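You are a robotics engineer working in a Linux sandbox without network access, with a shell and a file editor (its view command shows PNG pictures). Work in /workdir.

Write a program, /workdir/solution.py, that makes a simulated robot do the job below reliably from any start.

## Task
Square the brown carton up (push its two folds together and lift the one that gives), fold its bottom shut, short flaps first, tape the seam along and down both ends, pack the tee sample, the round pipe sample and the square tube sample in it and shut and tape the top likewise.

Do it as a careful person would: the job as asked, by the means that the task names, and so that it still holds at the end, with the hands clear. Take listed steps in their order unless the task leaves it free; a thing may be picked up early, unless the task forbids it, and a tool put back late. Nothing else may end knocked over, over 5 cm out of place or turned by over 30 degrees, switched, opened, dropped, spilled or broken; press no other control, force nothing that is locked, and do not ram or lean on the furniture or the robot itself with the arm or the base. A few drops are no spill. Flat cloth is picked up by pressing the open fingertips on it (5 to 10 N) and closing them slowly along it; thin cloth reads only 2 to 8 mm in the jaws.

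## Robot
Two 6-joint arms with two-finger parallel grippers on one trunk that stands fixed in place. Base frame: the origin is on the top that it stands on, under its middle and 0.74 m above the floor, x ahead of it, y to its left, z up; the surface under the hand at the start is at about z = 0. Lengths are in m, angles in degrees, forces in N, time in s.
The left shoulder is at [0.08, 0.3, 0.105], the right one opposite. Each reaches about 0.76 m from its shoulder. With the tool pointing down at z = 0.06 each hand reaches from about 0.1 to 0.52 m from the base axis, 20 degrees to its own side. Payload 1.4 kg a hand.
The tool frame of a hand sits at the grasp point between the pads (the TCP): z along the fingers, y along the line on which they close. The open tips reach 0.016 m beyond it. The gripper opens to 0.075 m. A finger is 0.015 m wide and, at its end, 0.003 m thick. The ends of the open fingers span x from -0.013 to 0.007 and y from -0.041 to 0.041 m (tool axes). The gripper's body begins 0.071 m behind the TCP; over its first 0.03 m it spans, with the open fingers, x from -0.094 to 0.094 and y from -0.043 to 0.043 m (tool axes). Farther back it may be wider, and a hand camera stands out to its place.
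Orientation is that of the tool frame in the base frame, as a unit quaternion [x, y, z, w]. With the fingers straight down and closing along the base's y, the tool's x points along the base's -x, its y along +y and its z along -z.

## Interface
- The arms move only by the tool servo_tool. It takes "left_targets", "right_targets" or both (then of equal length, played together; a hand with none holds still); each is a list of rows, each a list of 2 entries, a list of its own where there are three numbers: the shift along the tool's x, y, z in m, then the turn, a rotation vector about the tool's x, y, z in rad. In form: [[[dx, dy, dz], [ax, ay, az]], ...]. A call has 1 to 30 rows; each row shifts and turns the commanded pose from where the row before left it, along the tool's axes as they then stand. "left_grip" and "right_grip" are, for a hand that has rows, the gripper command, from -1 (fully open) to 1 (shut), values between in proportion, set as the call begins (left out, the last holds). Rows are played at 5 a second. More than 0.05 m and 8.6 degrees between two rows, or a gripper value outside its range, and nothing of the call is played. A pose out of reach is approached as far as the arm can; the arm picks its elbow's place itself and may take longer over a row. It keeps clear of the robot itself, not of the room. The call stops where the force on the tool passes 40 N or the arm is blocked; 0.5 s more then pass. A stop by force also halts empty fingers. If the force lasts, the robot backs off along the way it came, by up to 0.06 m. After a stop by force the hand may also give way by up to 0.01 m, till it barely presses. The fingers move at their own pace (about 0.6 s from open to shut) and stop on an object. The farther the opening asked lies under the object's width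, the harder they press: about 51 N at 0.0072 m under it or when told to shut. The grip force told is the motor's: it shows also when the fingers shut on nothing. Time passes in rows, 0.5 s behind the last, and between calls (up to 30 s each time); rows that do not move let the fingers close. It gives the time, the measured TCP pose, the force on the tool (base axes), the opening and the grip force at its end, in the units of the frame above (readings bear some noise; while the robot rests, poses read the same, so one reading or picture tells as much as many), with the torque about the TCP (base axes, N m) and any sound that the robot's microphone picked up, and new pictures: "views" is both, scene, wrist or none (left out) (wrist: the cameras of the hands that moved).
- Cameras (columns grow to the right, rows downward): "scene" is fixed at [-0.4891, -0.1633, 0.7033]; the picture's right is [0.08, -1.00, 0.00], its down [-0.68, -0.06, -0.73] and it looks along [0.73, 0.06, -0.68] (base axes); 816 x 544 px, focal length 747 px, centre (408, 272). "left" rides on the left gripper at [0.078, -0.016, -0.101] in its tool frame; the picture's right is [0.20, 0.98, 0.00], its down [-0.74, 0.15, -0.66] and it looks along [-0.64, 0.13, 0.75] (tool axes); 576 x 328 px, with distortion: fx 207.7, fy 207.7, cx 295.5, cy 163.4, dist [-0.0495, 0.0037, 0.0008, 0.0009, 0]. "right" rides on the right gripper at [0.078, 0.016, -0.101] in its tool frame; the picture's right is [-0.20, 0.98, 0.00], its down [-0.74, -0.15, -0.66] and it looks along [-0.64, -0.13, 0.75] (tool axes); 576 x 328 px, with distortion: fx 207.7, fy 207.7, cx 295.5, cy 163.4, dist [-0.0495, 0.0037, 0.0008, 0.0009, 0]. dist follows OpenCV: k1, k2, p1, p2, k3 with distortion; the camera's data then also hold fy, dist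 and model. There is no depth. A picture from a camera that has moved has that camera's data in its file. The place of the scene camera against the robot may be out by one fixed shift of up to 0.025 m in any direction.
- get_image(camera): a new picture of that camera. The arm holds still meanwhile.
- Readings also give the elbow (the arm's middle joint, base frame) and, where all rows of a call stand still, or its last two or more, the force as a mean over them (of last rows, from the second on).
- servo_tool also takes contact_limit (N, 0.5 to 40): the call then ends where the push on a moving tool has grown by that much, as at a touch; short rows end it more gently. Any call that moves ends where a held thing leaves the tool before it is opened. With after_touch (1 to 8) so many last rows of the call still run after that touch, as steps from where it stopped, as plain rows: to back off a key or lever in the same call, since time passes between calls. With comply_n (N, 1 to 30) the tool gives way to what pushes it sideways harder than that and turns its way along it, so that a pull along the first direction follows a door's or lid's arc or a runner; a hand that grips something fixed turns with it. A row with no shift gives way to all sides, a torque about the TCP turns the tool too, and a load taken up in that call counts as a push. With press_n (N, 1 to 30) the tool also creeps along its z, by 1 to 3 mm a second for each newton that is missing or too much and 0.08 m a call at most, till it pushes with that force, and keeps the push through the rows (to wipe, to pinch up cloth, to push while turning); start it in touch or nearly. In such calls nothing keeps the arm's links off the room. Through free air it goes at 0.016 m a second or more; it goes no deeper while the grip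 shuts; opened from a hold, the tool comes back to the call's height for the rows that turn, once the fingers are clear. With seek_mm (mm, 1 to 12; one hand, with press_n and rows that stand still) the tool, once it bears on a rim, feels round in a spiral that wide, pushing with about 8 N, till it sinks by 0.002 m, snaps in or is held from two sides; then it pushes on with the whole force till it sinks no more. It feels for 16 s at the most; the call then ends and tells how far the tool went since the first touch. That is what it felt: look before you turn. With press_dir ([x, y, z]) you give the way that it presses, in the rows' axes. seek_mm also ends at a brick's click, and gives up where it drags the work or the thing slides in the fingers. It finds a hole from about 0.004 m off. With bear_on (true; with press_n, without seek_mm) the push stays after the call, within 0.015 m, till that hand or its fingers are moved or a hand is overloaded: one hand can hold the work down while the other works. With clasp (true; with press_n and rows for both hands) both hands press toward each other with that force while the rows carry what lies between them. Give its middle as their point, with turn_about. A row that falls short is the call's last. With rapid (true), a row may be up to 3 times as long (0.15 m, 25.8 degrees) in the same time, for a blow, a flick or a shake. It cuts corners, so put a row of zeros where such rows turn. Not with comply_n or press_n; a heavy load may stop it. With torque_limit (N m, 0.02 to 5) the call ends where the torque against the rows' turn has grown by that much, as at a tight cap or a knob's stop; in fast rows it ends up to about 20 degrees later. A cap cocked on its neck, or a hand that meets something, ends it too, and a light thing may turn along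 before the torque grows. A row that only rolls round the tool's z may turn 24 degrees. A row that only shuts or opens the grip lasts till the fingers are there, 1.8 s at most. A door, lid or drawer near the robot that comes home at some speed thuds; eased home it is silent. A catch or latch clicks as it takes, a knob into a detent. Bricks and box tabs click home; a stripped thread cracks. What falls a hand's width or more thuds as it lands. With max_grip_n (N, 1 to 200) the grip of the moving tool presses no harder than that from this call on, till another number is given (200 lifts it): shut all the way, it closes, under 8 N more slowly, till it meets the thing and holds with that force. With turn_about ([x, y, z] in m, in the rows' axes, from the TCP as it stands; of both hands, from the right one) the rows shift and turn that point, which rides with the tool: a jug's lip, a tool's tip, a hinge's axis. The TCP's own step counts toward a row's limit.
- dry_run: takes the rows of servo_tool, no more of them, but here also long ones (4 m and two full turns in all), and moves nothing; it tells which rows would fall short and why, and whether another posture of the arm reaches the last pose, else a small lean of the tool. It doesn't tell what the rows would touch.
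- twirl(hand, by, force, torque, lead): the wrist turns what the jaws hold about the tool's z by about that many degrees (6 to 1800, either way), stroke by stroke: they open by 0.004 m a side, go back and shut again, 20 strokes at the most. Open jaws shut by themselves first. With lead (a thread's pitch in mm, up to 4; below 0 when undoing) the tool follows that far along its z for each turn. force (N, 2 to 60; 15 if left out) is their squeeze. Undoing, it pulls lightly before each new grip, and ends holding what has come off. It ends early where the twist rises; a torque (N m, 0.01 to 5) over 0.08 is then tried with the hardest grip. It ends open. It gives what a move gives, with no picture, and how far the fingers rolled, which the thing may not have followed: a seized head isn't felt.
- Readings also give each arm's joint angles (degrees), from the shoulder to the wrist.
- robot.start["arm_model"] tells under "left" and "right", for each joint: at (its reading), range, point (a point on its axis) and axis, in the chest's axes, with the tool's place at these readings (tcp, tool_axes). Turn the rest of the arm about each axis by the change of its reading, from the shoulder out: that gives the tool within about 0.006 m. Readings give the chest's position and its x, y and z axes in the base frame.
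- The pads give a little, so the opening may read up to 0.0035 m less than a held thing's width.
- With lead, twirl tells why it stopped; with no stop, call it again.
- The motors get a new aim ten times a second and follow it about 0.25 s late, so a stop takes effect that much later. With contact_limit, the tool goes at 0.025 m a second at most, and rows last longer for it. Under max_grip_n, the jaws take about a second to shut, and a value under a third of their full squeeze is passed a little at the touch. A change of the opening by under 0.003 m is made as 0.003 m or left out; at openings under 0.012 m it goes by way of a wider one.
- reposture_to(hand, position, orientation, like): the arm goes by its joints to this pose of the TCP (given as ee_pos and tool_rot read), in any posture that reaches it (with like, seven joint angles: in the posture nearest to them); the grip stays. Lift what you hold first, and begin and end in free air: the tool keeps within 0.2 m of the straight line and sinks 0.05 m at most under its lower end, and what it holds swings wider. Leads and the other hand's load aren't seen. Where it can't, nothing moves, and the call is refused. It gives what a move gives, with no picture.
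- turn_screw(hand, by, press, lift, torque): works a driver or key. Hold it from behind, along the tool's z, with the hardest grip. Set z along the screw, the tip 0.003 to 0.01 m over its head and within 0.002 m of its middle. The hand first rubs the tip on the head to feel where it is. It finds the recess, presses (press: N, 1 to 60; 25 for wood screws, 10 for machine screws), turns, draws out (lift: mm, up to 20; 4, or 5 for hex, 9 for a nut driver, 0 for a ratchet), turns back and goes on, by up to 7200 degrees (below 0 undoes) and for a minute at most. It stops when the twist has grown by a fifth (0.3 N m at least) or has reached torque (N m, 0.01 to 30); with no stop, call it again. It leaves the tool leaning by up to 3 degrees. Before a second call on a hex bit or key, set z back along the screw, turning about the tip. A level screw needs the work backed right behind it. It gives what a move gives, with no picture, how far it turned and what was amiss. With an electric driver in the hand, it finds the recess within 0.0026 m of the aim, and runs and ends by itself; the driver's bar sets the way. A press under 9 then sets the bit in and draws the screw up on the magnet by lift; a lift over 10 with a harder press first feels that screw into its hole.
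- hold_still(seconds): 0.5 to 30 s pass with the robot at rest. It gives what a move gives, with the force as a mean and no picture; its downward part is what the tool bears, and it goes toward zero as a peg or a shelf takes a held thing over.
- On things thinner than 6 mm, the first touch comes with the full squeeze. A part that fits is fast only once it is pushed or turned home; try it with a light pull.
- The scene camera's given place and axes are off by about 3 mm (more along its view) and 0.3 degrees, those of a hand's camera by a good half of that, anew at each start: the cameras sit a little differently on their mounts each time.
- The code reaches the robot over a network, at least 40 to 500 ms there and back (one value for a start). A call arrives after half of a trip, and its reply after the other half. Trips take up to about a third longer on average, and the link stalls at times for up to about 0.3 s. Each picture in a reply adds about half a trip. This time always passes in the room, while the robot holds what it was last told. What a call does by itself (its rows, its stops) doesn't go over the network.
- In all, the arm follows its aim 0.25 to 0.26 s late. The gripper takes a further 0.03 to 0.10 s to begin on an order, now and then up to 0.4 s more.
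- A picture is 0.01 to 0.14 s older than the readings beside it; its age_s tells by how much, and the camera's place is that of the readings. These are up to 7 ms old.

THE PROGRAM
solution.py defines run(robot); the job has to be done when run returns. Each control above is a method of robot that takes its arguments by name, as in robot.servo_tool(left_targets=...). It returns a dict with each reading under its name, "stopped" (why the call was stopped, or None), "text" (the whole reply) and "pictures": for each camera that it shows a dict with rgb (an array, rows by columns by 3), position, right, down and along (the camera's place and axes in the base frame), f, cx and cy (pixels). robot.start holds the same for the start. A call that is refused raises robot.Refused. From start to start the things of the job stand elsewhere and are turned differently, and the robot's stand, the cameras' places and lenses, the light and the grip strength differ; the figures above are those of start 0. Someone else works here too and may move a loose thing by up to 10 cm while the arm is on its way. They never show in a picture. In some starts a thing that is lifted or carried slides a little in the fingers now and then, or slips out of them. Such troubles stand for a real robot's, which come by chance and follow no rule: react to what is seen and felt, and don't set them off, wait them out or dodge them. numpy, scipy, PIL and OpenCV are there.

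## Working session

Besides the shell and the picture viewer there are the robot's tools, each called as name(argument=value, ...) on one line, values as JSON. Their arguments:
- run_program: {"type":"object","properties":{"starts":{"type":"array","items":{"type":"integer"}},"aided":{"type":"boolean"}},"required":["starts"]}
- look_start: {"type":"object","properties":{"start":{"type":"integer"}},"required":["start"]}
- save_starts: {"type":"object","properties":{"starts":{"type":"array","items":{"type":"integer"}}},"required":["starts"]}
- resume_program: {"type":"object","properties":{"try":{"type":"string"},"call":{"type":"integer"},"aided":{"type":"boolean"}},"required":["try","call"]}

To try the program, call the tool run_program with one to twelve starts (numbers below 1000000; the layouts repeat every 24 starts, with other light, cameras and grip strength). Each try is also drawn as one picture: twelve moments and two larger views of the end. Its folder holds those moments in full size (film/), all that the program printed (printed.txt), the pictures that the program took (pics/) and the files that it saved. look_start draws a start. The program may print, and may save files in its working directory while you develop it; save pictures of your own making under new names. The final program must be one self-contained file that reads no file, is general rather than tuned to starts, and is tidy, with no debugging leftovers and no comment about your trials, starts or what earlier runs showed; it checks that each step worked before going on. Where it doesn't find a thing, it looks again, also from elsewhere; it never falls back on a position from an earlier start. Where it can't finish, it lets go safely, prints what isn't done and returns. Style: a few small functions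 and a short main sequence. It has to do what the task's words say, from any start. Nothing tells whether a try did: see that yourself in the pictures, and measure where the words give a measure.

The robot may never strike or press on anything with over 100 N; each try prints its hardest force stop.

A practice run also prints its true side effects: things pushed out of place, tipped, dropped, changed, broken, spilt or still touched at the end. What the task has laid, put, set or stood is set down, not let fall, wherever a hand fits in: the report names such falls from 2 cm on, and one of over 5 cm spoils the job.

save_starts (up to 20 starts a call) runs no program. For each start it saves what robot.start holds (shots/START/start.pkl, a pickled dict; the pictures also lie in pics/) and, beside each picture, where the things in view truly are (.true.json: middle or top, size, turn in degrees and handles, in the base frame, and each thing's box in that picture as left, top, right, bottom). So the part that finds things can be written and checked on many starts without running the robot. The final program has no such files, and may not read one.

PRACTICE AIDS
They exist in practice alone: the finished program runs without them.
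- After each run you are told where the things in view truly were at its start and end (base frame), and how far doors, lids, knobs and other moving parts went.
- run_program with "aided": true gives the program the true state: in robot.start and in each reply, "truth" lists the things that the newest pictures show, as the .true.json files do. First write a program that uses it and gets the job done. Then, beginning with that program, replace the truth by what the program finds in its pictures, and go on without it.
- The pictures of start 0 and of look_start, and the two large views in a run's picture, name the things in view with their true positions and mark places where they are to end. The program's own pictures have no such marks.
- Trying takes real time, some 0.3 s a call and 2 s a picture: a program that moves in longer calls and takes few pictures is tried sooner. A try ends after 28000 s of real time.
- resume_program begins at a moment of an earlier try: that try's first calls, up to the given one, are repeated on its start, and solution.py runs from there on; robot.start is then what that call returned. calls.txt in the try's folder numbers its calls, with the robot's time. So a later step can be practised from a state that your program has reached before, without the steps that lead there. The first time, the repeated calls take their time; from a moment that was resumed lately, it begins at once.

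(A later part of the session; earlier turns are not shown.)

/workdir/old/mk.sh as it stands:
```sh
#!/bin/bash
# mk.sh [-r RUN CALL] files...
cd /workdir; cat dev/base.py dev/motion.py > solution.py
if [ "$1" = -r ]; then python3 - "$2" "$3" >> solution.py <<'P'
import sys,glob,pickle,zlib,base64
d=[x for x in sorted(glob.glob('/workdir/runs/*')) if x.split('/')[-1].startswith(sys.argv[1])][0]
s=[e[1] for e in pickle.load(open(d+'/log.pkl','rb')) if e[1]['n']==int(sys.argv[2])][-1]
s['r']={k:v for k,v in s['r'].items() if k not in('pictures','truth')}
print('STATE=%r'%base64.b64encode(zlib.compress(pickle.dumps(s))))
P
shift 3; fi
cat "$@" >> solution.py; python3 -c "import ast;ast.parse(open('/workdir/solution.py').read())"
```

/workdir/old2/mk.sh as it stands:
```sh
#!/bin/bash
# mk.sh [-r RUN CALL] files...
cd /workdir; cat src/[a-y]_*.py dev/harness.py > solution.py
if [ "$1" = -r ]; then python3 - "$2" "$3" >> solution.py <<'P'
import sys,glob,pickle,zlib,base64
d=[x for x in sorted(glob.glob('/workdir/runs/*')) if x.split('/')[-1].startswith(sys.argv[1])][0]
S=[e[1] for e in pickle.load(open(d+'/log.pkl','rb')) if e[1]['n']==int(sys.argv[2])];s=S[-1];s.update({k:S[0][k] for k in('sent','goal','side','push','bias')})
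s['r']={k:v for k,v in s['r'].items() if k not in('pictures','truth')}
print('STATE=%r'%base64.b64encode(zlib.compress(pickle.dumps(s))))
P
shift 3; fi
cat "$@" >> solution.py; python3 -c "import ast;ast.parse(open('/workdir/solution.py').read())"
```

```bash
cd /workdir; ls; wc -l src/*.py dev/*.py; cat mk.sh; cat dev/j0.py; cat dev/mm.sh
```

```text
dev
mk.sh
old
old2
pics
runs
shots
solution.py
src
start0
viz
   284 src/a_geo.py
   204 src/b_see.py
   312 src/c_bot.py
   208 src/d_things.py
   133 src/e_survey.py
   182 src/f_handle.py
   272 src/g_square.py
   155 src/h_flaps.py
   156 src/i_tape.py
   202 src/j_bench.py
    42 src/k_pack.py
    54 src/y_main.py
   100 dev/base.py
    32 dev/cal.py
    12 dev/cal2.py
    39 dev/cal3.py
    19 dev/cart.py
     9 dev/crop.py
    29 dev/fitcol.py
    23 dev/fitcol2.py
    12 dev/gun.py
    14 dev/gun2.py
    13 dev/gunhist.py
    36 dev/gunplan.py
     6 dev/gz.py
   121 dev/harness.py
    13 dev/hist.py
     1 dev/j0.py
     2 dev/j1.py
    12 dev/j2.py
     3 dev/j3.py
    23 dev/j4.py
     7 dev/j5.py
     4 dev/j6.py
    13 dev/j7.py
    22 dev/kin.py
    16 dev/last.py
    25 dev/lib.py
    41 dev/mock.py
    22 dev/mock_more.py
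    18 dev/mont.py
   137 dev/motion.py
    15 dev/off.py
    21 dev/p1.py
    11 dev/p10.py
    26 dev/p11.py
    27 dev/p12.py
    10 dev/p13.py
    10 dev/p14.py
    21 dev/p15.py
    27 dev/p16.py
    20 dev/p17.py
     2 dev/p18.py
    26 dev/p19.py
    28 dev/p2.py
    13 dev/p20.py
    24 dev/p21.py
    30 dev/p22.py
    31 dev/p23.py
    38 dev/p24.py
    31 dev/p25.py
    21 dev/p26.py
    20 dev/p27.py
    17 dev/p28.py
    24 dev/p29.py
    22 dev/p3.py
    40 dev/p30.py
    24 dev/p31.py
    19 dev/p32.py
    31 dev/p4.py
    17 dev/p5.py
    16 dev/p6.py
    13 dev/p7.py
    12 dev/p8.py
    28 dev/p9.py
     6 dev/rect.py
    14 dev/scan5.py
     6 dev/scan6.py
    15 dev/scan7.py
    11 dev/scan8.py
    10 dev/show.py
     5 dev/sub.py
     7 dev/t.py
    12 dev/t1.py
     8 dev/t2.py
    11 dev/t3.py
    19 dev/t4.py
    24 dev/t5.py
    11 dev/t6.py
    57 dev/tools.py
    14 dev/top.py
    29 dev/up.py
    24 dev/vis.py
    12 dev/vw.py
  4038 total
#!/bin/bash
# mk.sh [-r RUN MARK] files...   (RUN = prefix of run dirs; states of all its starts are embedded)
cd /workdir; cat src/[a-y]_*.py dev/harness.py > solution.py
if [ "$1" = -r ]; then python3 - "$2" "$3" >> solution.py <<'P'
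import sys,glob,pickle,zlib,base64
o=[]
for d in sorted(x for p in sys.argv[1].split(',') for x in glob.glob('/workdir/runs/'+p+'*')):
    s=pickle.load(open(d+'/log.pkl','rb'))['marks'].get(sys.argv[2])
    if s: o.append(base64.b64encode(zlib.compress(pickle.dumps(s))));print(d.split('/')[-1],'call',s['n'],file=sys.stderr)
print('STATES=%r'%o)
P
shift 3; fi
cat "$@" >> solution.py; python3 -c "import ast;ast.parse(open('/workdir/solution.py').read())"
OOPS=1;LAST=1
#!/bin/bash
# mm.sh A B [grep]: two mock processes
cd /workdir; (OMP_NUM_THREADS=1 python3 dev/mock.py $1 v > /tmp/m1.txt 2>&1 &  OMP_NUM_THREADS=1 python3 dev/mock.py $2 v > /tmp/m2.txt 2>&1; wait); cat /tmp/m1.txt /tmp/m2.txt | grep -v "^  #[0-9]\|^  ==" | grep -E "${3:-.}" | sed 's/ sample//; s/square //; s/round //; s/tape //; s/^  //' | cut -c1-170 | awk '/^START/{printf "\n%s:",$0;next}{printf " %s;",$0}'; echo
```

```bash
cd /workdir; cat src/a_geo.py src/c_bot.py
```

```text
"""Square a flat carton up, shut and tape its bottom, pack three samples, shut and tape its top."""
from contextlib import suppress
from copy import copy
from itertools import combinations, product

import cv2
import numpy as np
from scipy.linalg import block_diag
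from scipy.spatial import ConvexHull
from scipy.spatial.transform import Rotation

rad, deg, norm = np.radians, np.degrees, np.linalg.norm


class Trouble(Exception):
    """A step did not work."""


class Blocked(Trouble):
    """A hand cannot get where it should; nothing has moved."""


# ---------------------------------------------------------------- geometry (m, degrees, 4x4 poses)

def V(*a):
    return np.stack(np.broadcast_arrays(*a), -1).astype(float)


def unit(v):
    return np.asarray(v, float) / norm(v)


def wrap(a, period=360):
    return (a + period / 2) % period - period / 2


def turn(axis, angle):
    i, j = (axis + 1) % 3, (axis + 2) % 3
    M = np.zeros(np.shape(angle) + (3, 3))
    M[..., axis, axis] = 1
    M[..., i, i] = M[..., j, j] = np.cos(rad(angle))
    M[..., j, i] = np.sin(rad(angle))
    M[..., i, j] = -M[..., j, i]
    return M


def rx(a):
    return turn(0, a)


def ry(a):
    return turn(1, a)


def rz(a):
    return turn(2, a)


def rot(v):
    return Rotation.from_rotvec(v).as_matrix()


def rotvec(M):
    return Rotation.from_matrix(M).as_rotvec()


def T(p=(0, 0, 0), axes=np.eye(3)):
    M = np.zeros(np.broadcast_shapes(np.shape(p)[:-1], np.shape(axes)[:-2]) + (4, 4))
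    M[..., :3, :3], M[..., :3, 3], M[..., 3, 3] = axes, p, 1
    return M


def inv(M):
    return np.linalg.inv(M)


def xf(M, P):
    """Points P, given in the frame (or frames) M, in the outer frame."""
    P = np.asarray(P, float)
    return P @ np.swapaxes(M[..., :3, :3], -1, -2) + (M[..., None, :3, 3] if P.ndim > 1 else M[..., :3, 3])


def shift(M, d):
    return T(d) @ M


def frame(z, x):
    z = unit(z)
    x = unit(np.asarray(x, float) - z * (z @ np.asarray(x, float)))
    return np.stack([x, np.cross(z, x), z], 1)


def flat(x, y, yaw, z=0):
    return T(V(x, y, z), rz(yaw))


def yaw_of(M):
    return deg(np.arctan2(M[1, 0], M[0, 0]))


def lerp(A, B, t):
    return T(A[:3, 3] + (B[:3, 3] - A[:3, 3]) * t, A[:3, :3] @ rot(rotvec(A[:3, :3].T @ B[:3, :3]) * t))


def dist(A, B):
    return norm(A[:3, 3] - B[:3, 3]), deg(norm(rotvec(A[:3, :3].T @ B[:3, :3])))


def line(A, B, step=.03, angle=7):
    d, a = dist(A, B)
    n = max(1, int(np.ceil(max(d / step, a / angle))))
    return [lerp(A, B, (i + 1) / n) for i in range(n)]


def to_segment(P, A, B):
    d = (B - A)[..., None, :]
    P = P - A[..., None, :]
    t = np.clip((P * d).sum(-1) / (d * d).sum(-1), 0, 1)
    return norm(P - t[..., None] * d, axis=-1)


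def solid(M, normals, offsets):
    """A convex obstacle: its outward normals and their offsets."""
    N = np.asarray(normals, float) @ M[:3, :3].T
    return N, np.asarray(offsets, float) + N @ M[:3, 3]


def box(M, lo, hi):
    return solid(M, np.vstack([np.eye(3), -np.eye(3)]), np.r_[hi, -np.asarray(lo)])


def outside(P, radii, solids):
    """How far the balls P stay outside the solids."""
    gaps = [((P @ N.T - d).max(-1) - radii).min(-1) for N, d in solids]
    return np.min(gaps + [np.ones(P.shape[:-2])], 0)


def grid(*axes):
    return np.array(np.meshgrid(*axes), float).reshape(len(axes), -1).T


def optimise(score, middle, span, step, count):
    """The numbers within the span around the middle for which score(*numbers) is highest."""
    rng = np.random.default_rng(0)
    tries = middle + np.vstack([0 * span, rng.uniform(-1, 1, (count, len(span))) * span])
    for size in (.8, .55, .35, .2, .1, 0):
        best = tries[np.argsort(-score(*tries.T))[:30]]
        tries = np.vstack([best, np.repeat(best, 12, 0) + rng.normal(size=(12 * len(best), len(span))) * step * size])
        tries = np.clip(tries, middle - span, middle + span)
    return tries[0]


def choose(room, usual, span, enough=.025):
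    """Numbers near the usual ones for which room(*numbers) is enough, or else as large as can be."""
    usual, span = V(*usual), V(*span)
    return optimise(lambda *x: np.minimum(room(*x), enough) - .008 * norm((V(*x) - usual) / span, axis=-1),
                    usual, span, span / 3, 800)


# ---------------------------------------------------------------- the arms

L, R = 'left', 'right'
OTHER = {L: R, R: L}
BUILT = {L: V(.06, .3, .105), R: V(.06, -.3, .105)}
BASE = dict(BUILT)                              # where the arms stand by the latest pictures
LO = {L: V(-173, -88, 2, -88, -88, -118), R: V(-148, -88, 2, -88, -88, -118)}
HI = {L: V(148, 118, 175, 88, 88, 118), R: V(173, 118, 175, 88, 88, 118)}
UPPER, FORE, BEND, LINK = .264, np.hypot(.245, .06), deg(np.arctan2(.06, .245)), .074
FLANGE, REACH = ry(90), V(.044, 0, .1663)
STIFF = V(80, 80, 80, 10, 10, 10)               # N m per rad
BIAS = V(3, 3, 3, 12, 12, 6)                    # the most by which a joint's aim is corrected
END = V(.002, 0, .016)                          # the end of the shut fingers
TIP = T(-END)
X, Y, Z = np.eye(3)


def pointing(head, pitch, roll=0):
    """Axes of a tool that points toward head and down by pitch; unrolled, its camera is underneath."""
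    return rz(head) @ ry(pitch) @ rx(roll) @ FLANGE


def tip(S, p, *angles):
    """The tool pose that has the fingers' end at p, pointing so, in the frame S."""
    return S @ T(p, pointing(*angles)) @ TIP


def chain(h, q):
    """Tool pose and shoulder, elbow and the two wrist points, for one or many sets of joint angles."""
    q1, q2, q3, q4, q5, q6 = np.moveaxis(q, -1, 0)
    A = rz(q1)
    B = A @ ry(q2 + q3 + q4 - 90)
    s = BASE[h] + A[..., 0] * .02
    e = s + (A @ ry(q2))[..., 2] * UPPER
    w = e + (A @ ry(q2 + q3 - BEND))[..., 2] * FORE
    c = w + B[..., 0] * LINK
    axes = B @ rz(-q5) @ rx(q6) @ FLANGE
    return T(c + axes @ REACH, axes), s, e, w, c


def fk(h, q):
    return chain(h, np.asarray(q, float))[0]


def ik(h, M):
    """Joint angles for one or many tool poses, and how far they stay within the limits."""
    M = np.asarray(M)
    c = M[..., :3, 3] - M[..., :3, :3] @ REACH - BASE[h]
    q1 = deg(np.arctan2(c[..., 1], c[..., 0]))
    A = rz(-q1) @ M[..., :3, :3] @ FLANGE.T
    q5 = -deg(np.arcsin(np.clip(A[..., 1, 0], -1, 1)))
    pitch = wrap(deg(np.arctan2(-A[..., 2, 0], A[..., 0, 0])) - 60) + 60
    A = rz(q5) @ ry(-pitch) @ A
    radius = np.hypot(c[..., 0], c[..., 1])
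    out = radius - .02 - LINK * np.cos(rad(pitch))
    up = c[..., 2] + LINK * np.sin(rad(pitch))
    span = np.hypot(out, up)
    g = np.arccos(np.clip((span ** 2 - UPPER ** 2 - FORE ** 2) / (2 * UPPER * FORE), -1, 1))
    q2 = deg(np.arctan2(out, up) - np.arctan2(FORE * np.sin(g), UPPER + FORE * np.cos(g)))
    q3 = deg(g) + BEND
    q = np.stack([q1, q2, q3, pitch + 90 - q2 - q3, q5, deg(np.arctan2(A[..., 2, 1], A[..., 1, 1]))], -1)
    return q, np.min([np.minimum(q - LO[h], HI[h] - q).min(-1), (UPPER + FORE - span) * 1000, (radius - .05) * 400], 0)


def jacobian(h, q):
    M, s, e, w, c = chain(h, q)
    side = rz(q[..., 0])[..., 1]
    axes, points = (np.stack(np.broadcast_arrays(*rows), -1) for rows in (
        (Z, side, side, side, np.cross(side, c - w) / LINK, M[..., :3, 2]), (BASE[h], s, e, w, c, c)))
    return np.concatenate([np.cross(axes, M[..., :3, 3:] - points, axis=-2), axes], -2)


def lead(h, q, force, at=END):
    """By how much the joints must be aimed beyond q to exert the force at this point of the tool."""
    force, arm = np.broadcast_arrays(force, fk(h, q)[..., :3, :3] @ at)
    wrench = np.concatenate([force, np.cross(arm, force)], -1)
    return deg((wrench[..., None] * jacobian(h, q)).sum(-2) / STIFF)


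def slack(q):
    """How far friction leaves each joint behind its aim. It grows with the weight that the joint bears."""
    out = np.sin(rad(np.cumsum(q[..., 1:4], -1) - (0, BEND, 0)))
    borne = abs(out @ [(0, 1, 0, 0, 0, 0), (0, .53, .65, 0, 0, 0), (0, .15, .2, .45, 0, 0)])
    return V(.36, .2, .3, .85, .82, .8) + borne


def joint_line(h, a, b, pace):
    """Tool poses along a straight line of the joints."""
    probe = fk(h, np.linspace(a, b, 21))
    n = 20 / pace * max(max(d / .04, t / 7.5) for d, t in map(dist, probe, probe[1:]))
    return list(fk(h, np.linspace(a, b, int(n) + 3))[1:])


def hand_balls(h, gap):
    """Centres and radii of balls that fill the hand, the two fingertips first."""
    g, k = gap / 2, .016 if h == R else -.016
    half = [(0, g, .004, .011), (-.018, g + .005, -.04, .026), (-.06, .025, -.074, .035)]
    return np.array([(x, y * side, z, r) for x, y, z, r in half for side in (1, -1)]
                    + [(.08, k, -.11, .024), (.03, 0, -.1, .02), (-.044, 0, -.14, .04)])


def skim(h, axes, normal):
    """By how many degrees the shut hand stands off a face with this normal that its fingertips touch."""
    k = .016 if h == R else -.016
    corners = np.vstack([grid([.007, -.06], [-.027, .027], [-.052]), grid([-.094], [-.043, .043], [-.065]),
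                         grid([.1], [k - .022, k + .022], [-.1])]) - END
    return deg(np.arcsin(((corners / norm(corners, axis=1)[:, None]) @ np.swapaxes(axes, -1, -2) @ normal).min(-1)))


def arm_balls(h, q, hand):
    """Centres and radii of balls that fill the hand (first) and the arm, with shoulder and elbow."""
    M, s, e, w, c = chain(h, q)
    links = [c, w] + [e + (w - e) * t for t in np.arange(0, 1, .17)] + [s + (e - s) * t for t in (.2, .45, .7)]
    P = np.concatenate([xf(M, hand[:, :3]), np.stack(links, -2)], -2)
    return P, np.r_[hand[:, 3], .042, .042, [.035] * 9], s, e


def stand():
    """Ends and radii of the camera post and of the feet of the arms."""
    return {'foot': (0 * Z, .055 * Z, .048), 'pole': (.1 * Z, V(-.195, 0, .6), .035),
            **{h: (p - .105 * Z, p - .015 * Z, .065) for h, p in BASE.items()}}


def off_stand(P, radii):
    return {k: to_segment(P, a, b) - r - radii for k, (a, b, r) in stand().items()}


# ---------------------------------------------------------------- moving

NOTHING = np.zeros((0, 4))


def jaws(gap):
    return 1 - gap / .0375


class Bot:
    """Moves the two soft arms, allowing for their friction, their misreadings and the forces that they are to exert."""

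    def __init__(self, robot):
        self.robot, self.now = robot, robot.start
        BASE.update(BUILT)
        self.fix, self.tints, ties = 0 * DOUBT, {}, np.diag(DOUBT)
        for h in BASE:                                   # the misreadings cancel where the hands begin
            i = SLOT[h]
            ties[i + 6:i + 9, i:i + 6] = -jacobian(h, self.read_joints(h))[:3] * rad(DOUBT[i:i + 6])
        self.doubt = ties @ ties.T
        self.sent = {h: self.reading(h) for h in BASE}   # as commanded
        self.goal = {h: self.pose(h) for h in BASE}      # as meant
        self.side = {h: np.zeros(6) for h in BASE}       # which way each joint went last
        self.bias = {h: np.zeros((2, 6)) for h in BASE}  # corrections to each joint's aim, and to its slack
        self.push = {h: [] for h in BASE}                # (force, its point in the tool frame)
        self.borne = {h: [] for h in BASE}               # likewise, for the weight of what the hand holds
        self.load = dict.fromkeys(BASE, NOTHING)         # balls that fill what the hand holds
        self.solids = {}

    def call(self, control, **args):
        try:
            reply = getattr(self.robot, control)(**args)
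        except self.robot.Refused as why:
            raise Trouble(f'refused: {why}')
        if control not in ('get_image', 'dry_run'):
            self.now = reply
        return reply

    def reading(self, h):
        return T(self.now[h + '_ee_pos'], Rotation.from_quat(self.now[h + '_tool_rot']).as_matrix())

    def offsets(self, h):
        return self.fix[SLOT[h]:][:6]

    def read_joints(self, h):
        return ik(h, shift(self.reading(h), BASE[h] - BUILT[h]))[0]

    def joints(self, h):
        return self.read_joints(h) + self.offsets(h)

    def pose(self, h):
        return fk(h, self.joints(h))

    def gap(self, h):
        return self.now[h + '_finger_gap']

    def view(self, name, picture):
        self.tints[name] = max(self.tints.get(name, (-1, 1)), white_balance(picture), key=lambda tint: tint[0])
        arm = (self.reading(name), self.read_joints(name)) if name in BASE else ()
        view = View(name, picture, self.tints[name][1], *arm)
        view.pose = view.camera(self.fix)
        balls = [[(*p, r + .006) for p in np.linspace(a, b, 16)] for a, b, r in stand().values()]
        balls.append([(-.2, 0, .64, .09)])
        for h in BASE:
            P, r, _, _ = self.balls(h, self.joints(h))
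            balls.append(np.c_[P, r + .012][np.r_[9:len(r) - 11, -9:0] if h == name else slice(None)])
        view.mask(np.vstack(balls), self.gap(name) if name in BASE else 0)
        return view

    def look(self, *cameras):
        return [self.view(c, self.call('get_image', camera=c)['pictures'][c]) for c in cameras or SLOT]

    def align(self, views):
        for view in views:
            view.pose = view.camera(self.fix)

    def correct(self, fix, doubt):
        """Takes over a better guess at the misreadings."""
        for h in BASE:
            q = ik(h, self.goal[h])[0] + fix[SLOT[h]:][:6] - self.offsets(h)
            BASE[h] = BUILT[h] + fix[SLOT[h] + 6:][:3]
            self.goal[h] = fk(h, q)
        self.fix, self.doubt = fix, doubt + np.diag(DOUBT ** 2) * .001

    def leads(self, h, path):
        """Joint angles along the path, and how far beyond them to aim against friction and for the hand's push."""
        joints, margin = ik(h, [self.goal[h]] + path)
        if margin[1:].min() < -2:
            raise Blocked(f'the {h} hand cannot reach there')
        sides = [self.side[h]]
        for step in np.diff(joints, axis=0):
            sides.append(np.clip(sides[-1] + step / .2, -1, 1))
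        self.side[h], q, (bias, more) = sides[-1], joints[1:], self.bias[h]
        return q, (slack(q) + more) * sides[1:] + bias + sum(lead(h, q, *p) for p in self.push[h] + self.borne[h])

    def rows(self, aims):
        """The arguments that take the hands through these poses."""
        return {h + '_targets': [[D[:3, 3].tolist(), rotvec(D[:3, :3]).tolist()]
                                 for D in inv([self.sent[h], *poses[:-1]]) @ poses] for h, poses in aims.items()}

    def aims(self, paths):
        """What to command for the paths, leading them by less where the robot would not allow it."""
        plan = {h: self.leads(h, path) for h, path in paths.items()}
        roomy = min(self.own_room(h, q + ahead).min() for h, (q, ahead) in plan.items()) > .015
        for share in (1, .85, .7, .5, .3):
            aims = {h: shift(fk(h, np.clip(q + ahead * share - self.offsets(h), LO[h], HI[h])), BUILT[h] - BASE[h])
                    for h, (q, ahead) in plan.items()}
            some = {h: poses[::-1 - len(poses) // 30][::-1] for h, poses in aims.items()}
            if roomy or 'short by' not in self.call('dry_run', **self.rows(some))['text']:
                return aims
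        raise Blocked('the arms would meet the robot')

    def play(self, paths, grips=()):
        """Plays a list of poses for one hand or both."""
        n = max(map(len, paths.values()))
        aims = self.aims({h: list(p) + [p[-1]] * (n - len(p)) for h, p in paths.items()})
        poses = {h: [self.sent[h]] for h in paths}
        for i in range(n):
            k = max(len(line(poses[h][-1], aims[h][i], .048, 8.3)) for h in paths)
            for h, done in poses.items():
                done += [lerp(done[-1], aims[h][i], (j + 1) / k) for j in range(k)]
        self.goal.update({h: path[-1] for h, path in paths.items()})
        for i in range(1, len(poses[h]), 30):
            part = {h: poses[h][i:i + 30] for h in paths}
            reply = self.call('servo_tool', **self.rows(part), **{h + '_grip': g for h, g in dict(grips).items()})
            self.sent.update({h: part[h][-1] for h in paths})
            if reply['stopped'] or 'approached as far' in reply['text']:
                for h in paths:
                    self.resume(h)
                raise Trouble(f"a move was stopped: {reply['stopped']}")

    def resume(self, h):
        """Starts afresh from where the hand is, after a call that ended early."""
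        self.relax(h)
        self.sent[h], self.goal[h] = self.reading(h), self.pose(h)
        self.call('reposture_to', hand=h, position=self.now[h + '_ee_pos'], orientation=self.now[h + '_tool_rot'])

    def move(self, h, goal, step=.03, wait=0, grip=None):
        self.play({h: line(self.goal[h], goal, step) + [goal] * wait}, {} if grip is None else {h: grip})

    def moves(self, goals, step=.03):
        self.play({h: line(self.goal[h], goal, step) for h, goal in goals.items()})

    def nudge(self, h, d, step=.03):
        self.move(h, shift(self.goal[h], d), step)

    def hold(self, rows=3):
        """Both hands stay, with whatever push they have been given."""
        self.play({h: [self.goal[h]] * rows for h in BASE})

    def grip(self, h, value):
        self.move(h, self.goal[h], wait=3, grip=value)

    def press(self, h, force, at=END):
        self.push[h] = [(force, at)]
        self.move(h, self.goal[h], wait=2)

    def lag(self, h):
        return ik(h, self.goal[h])[0] - self.joints(h)

    def settle(self, *hands):
        """Takes out what is left between the goals and the readings."""
        for _ in range(3):
            hands = [h for h in hands if (V(*dist(self.pose(h), self.goal[h])) > (.0012, 1)).any()]
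            for h in hands:
                lag = self.lag(h) * (abs(self.lag(h)) > .12)
                self.bias[h] += .4 * lag * (np.ones(6), self.side[h])
                self.side[h] = np.where(lag, np.sign(lag), self.side[h])
            if hands:
                self.play({h: [self.goal[h]] for h in hands})

    def follow(self, paths, within=.005, tries=4):
        """Plays the paths against some load, and pushes on till these hands have got to their ends."""
        rest = {h: [self.goal[h]] for h in BASE if self.push[h]}
        for _ in range(tries):
            self.play({**rest, **paths})
            for h in paths:
                self.bias[h][0] = np.clip(self.bias[h][0] + .7 * self.lag(h), -BIAS, BIAS)
            if all(dist(self.pose(h), self.goal[h])[0] < within for h in paths):
                return True
            paths = {h: [self.goal[h]] for h in paths}
        return False

    def relax(self, *hands):
        for h in hands:
            self.push[h], self.bias[h] = [], np.zeros((2, 6))

    def touch(self, h, goal, early=.008, far=.02):
        """Creeps to the goal and on until something holds the hand back; gives the pose there."""
        way = unit(goal[:3, 3] - self.goal[h][:3, 3])
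        self.move(h, shift(goal, -way * early), .008)
        least = np.inf
        for _ in range(int((early + far) / .004) + 1):
            lag = (self.goal[h] - self.pose(h))[:3, 3] @ way
            least = min(least, lag)
            if lag - least > .005:
                break
            self.nudge(h, way * .004, .002)
        return self.pose(h)

    def balls(self, h, q, gap=None):
        return arm_balls(h, q, np.vstack([hand_balls(h, self.gap(h) if gap is None else gap), self.load[h]]))

    def obstacles(self, skip=()):
        return [part for name, parts in self.solids.items() if name not in skip for part in parts]

    def apart(self, h, q, others, gap=None):
        """How far the arm stays from the other one at any of these poses of its hand."""
        P, r, _, _ = self.balls(h, q, gap)
        Q, t, _, _ = self.balls(OTHER[h], ik(OTHER[h], others)[0], gap)
        return (norm(P[..., None, None, :] - Q, axis=-1) - r[:, None, None] - t).min((-1, -2, -3)) - .015

    def own_room(self, h, q, gap=None, alone=False):
        """How far the arm stays from the robot itself at one or many sets of joint angles."""
        P, r, s, e = self.balls(h, q, gap)
        fixed = off_stand(P, r)
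        own = np.minimum(fixed.pop(h), to_segment(P, s, e) - .039 - r)[..., :-11]
        gaps = [g.min(-1) for g in fixed.values()] + [own.min(-1) - .005]
        return np.min(gaps if alone else gaps + [self.apart(h, q, [self.goal[OTHER[h]]], gap)], 0)

    def room(self, h, q, skip=(), gap=None, more=(), tips=0):
        """How much room the arm has all round; tips is added to that of the fingertips and under what they hold."""
        P, r, _, _ = self.balls(h, q, gap)
        r[:2] -= tips
        things = outside(P, r, self.obstacles(skip) + list(more))
        r[9:-11] -= 2 * tips
        return np.min([self.own_room(h, q, gap, 'arm' in skip), things, (P[..., 2] - r).min(-1) + .008], 0)

    def fit(self, h, poses, skip=(), gap=0, more=(), force=None):
        """How well the arm fits at all of these tool poses, also while it exerts the force: above 0 where it does."""
        q, margin = ik(h, np.stack(np.broadcast_arrays(*poses), -3))
        gaps = [(margin - 3) / 400, self.room(h, q, skip, gap, more, .03)]
        if force is not None:
            q = q + lead(h, q, force[..., None, :])
            gaps += [self.own_room(h, q, gap, True) + .01, (np.minimum(q - LO[h], HI[h] - q).min(-1) + 3) / 400]
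        return np.min(gaps, 0).min(-1)

    def route(self, h, a, z, gap):
        """Joint angles to pass on a free way from a to z."""
        ends = [(self.room(h, q, gap=gap), fk(h, q)[:3, 3]) for q in (a, z)]

        def free(u, v, need):
            q = np.linspace(u, v, 30)
            M, _, _, _, c = chain(h, q)
            for room, p in ends:
                need = np.minimum(need, room - .003 + .2 * norm(M[..., :3, 3] - p, axis=-1))
            outward = ((c - BASE[h]) * rz(q[..., 0])[..., 0]).sum(-1)
            return ((self.room(h, q, gap=gap) > need) & (outward > .045) & (q[..., 2] > min(21, a[2], z[2]) - 1)).all(0)

        if free(a, z, .03):
            return [z]
        rng, weight = np.random.default_rng(0), V(1.5, 1.5, 1, .6, .5, .4)
        for need, spread in ((.035, .8), (.03, 1.3), (.022, 1), (.015, 1.5), (.008, 1), (.002, .6)):
            via = a + (z - a) * rng.choice([0, .3, .5, .7, 1], (1500, 1))
            via += (rng.normal(size=via.shape) * 22 + V(0, -12, -6, 0, 0, 0)) * spread * rng.uniform(.2, 1, (1500, 1))
            via = np.clip(via, LO[h] + 8, HI[h] - 8)
            via = via[self.room(h, via, gap=gap) > need][:250]
            first, last = via[free(via * 0 + a, via, need)], via[free(via, via * 0 + z, need)]
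            u, v = np.repeat(first, len(last), 0), np.tile(last, (len(first), 1))
            cost = sum(norm(d * weight, axis=-1) for d in (u - a, v - u, z - v))
            for batch in np.array_split(np.argsort(cost)[:600], 6) if len(cost) > 5 else ():
                good = batch[free(u[batch], v[batch], need)]
                if len(good):
                    return [u[good[0]], v[good[0]], z]
        raise Blocked(f'no free way for the {h} hand')

    def back_off(self, h):
        """Moves the hand a little in the way that gives it most room."""
        ways = grid(*[(-1, 0, 1)] * 3)
        poses = shift(self.goal[h], ways / norm(ways, axis=1).clip(1)[:, None] * V(.008, .016, .03)[:, None, None])
        q, margin = ik(h, poses)
        room = np.minimum(self.room(h, q), np.where(margin < 0, -1, 1))
        self.move(h, poses[-1, (room.sum(0) + .002 * ways[:, 2]).argmax()], .012)

    def travel(self, h, goal, gap=None):
        """Goes to the goal by a way that keeps clear of everything known."""
        z, margin = ik(h, goal)
        if margin < 0:
            raise Blocked(f'the {h} hand cannot reach there')
        for _ in range(2):
            if self.room(h, ik(h, self.goal[h])[0]) < .003 and dist(self.goal[h], goal)[0] > .03:
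                self.back_off(h)
        way = [ik(h, self.goal[h])[0]]
        way += self.route(h, way[0], z, gap)
        self.bias[h] *= 0
        pace = 1 / (1 + sum(norm(force) for force, _ in self.borne[h]) / 4)
        path = [M for u, v in zip(way, way[1:]) for M in joint_line(h, u, v, pace)] + [goal]
        if gap is None or abs(gap - self.gap(h)) < .003:
            return self.play({h: path})
        self.play({h: path[:3]})
        self.play({h: path[2:]}, {h: jaws(gap)})

    def peer(self, h, target, way, distance=.3, roll=0):
        """Brings the hand's camera to look at the target, about along the way."""
        k = .016 if h == R else -.016

        def pose(head, pitch, roll, d, aside):
            A = pointing(head, pitch, roll)
            ray = (A @ rx(aside)) @ unit((-.39, -k * 8, .91))
            return T(target - ray * d[..., None] - A @ V(.078, k, -.101), A), ray

        def room(*x):
            M, ray = pose(*x)
            q = ik(h, M)[0]
            compact = np.minimum(q[:, 2] - 35, 150 - q[:, 2]) / 400
            return np.minimum(self.fit(h, [M], gap=None), compact).clip(max=.04) + .07 * (ray @ unit(way) - 1)

        head = deg(np.arctan2(*(target - BASE[h])[1::-1]))
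        x = choose(room, (head, 60, roll, distance, 0), (120, 70, 120, .08, 32), .04)
        self.travel(h, pose(*x)[0], None if len(self.load[h]) else 0)
```

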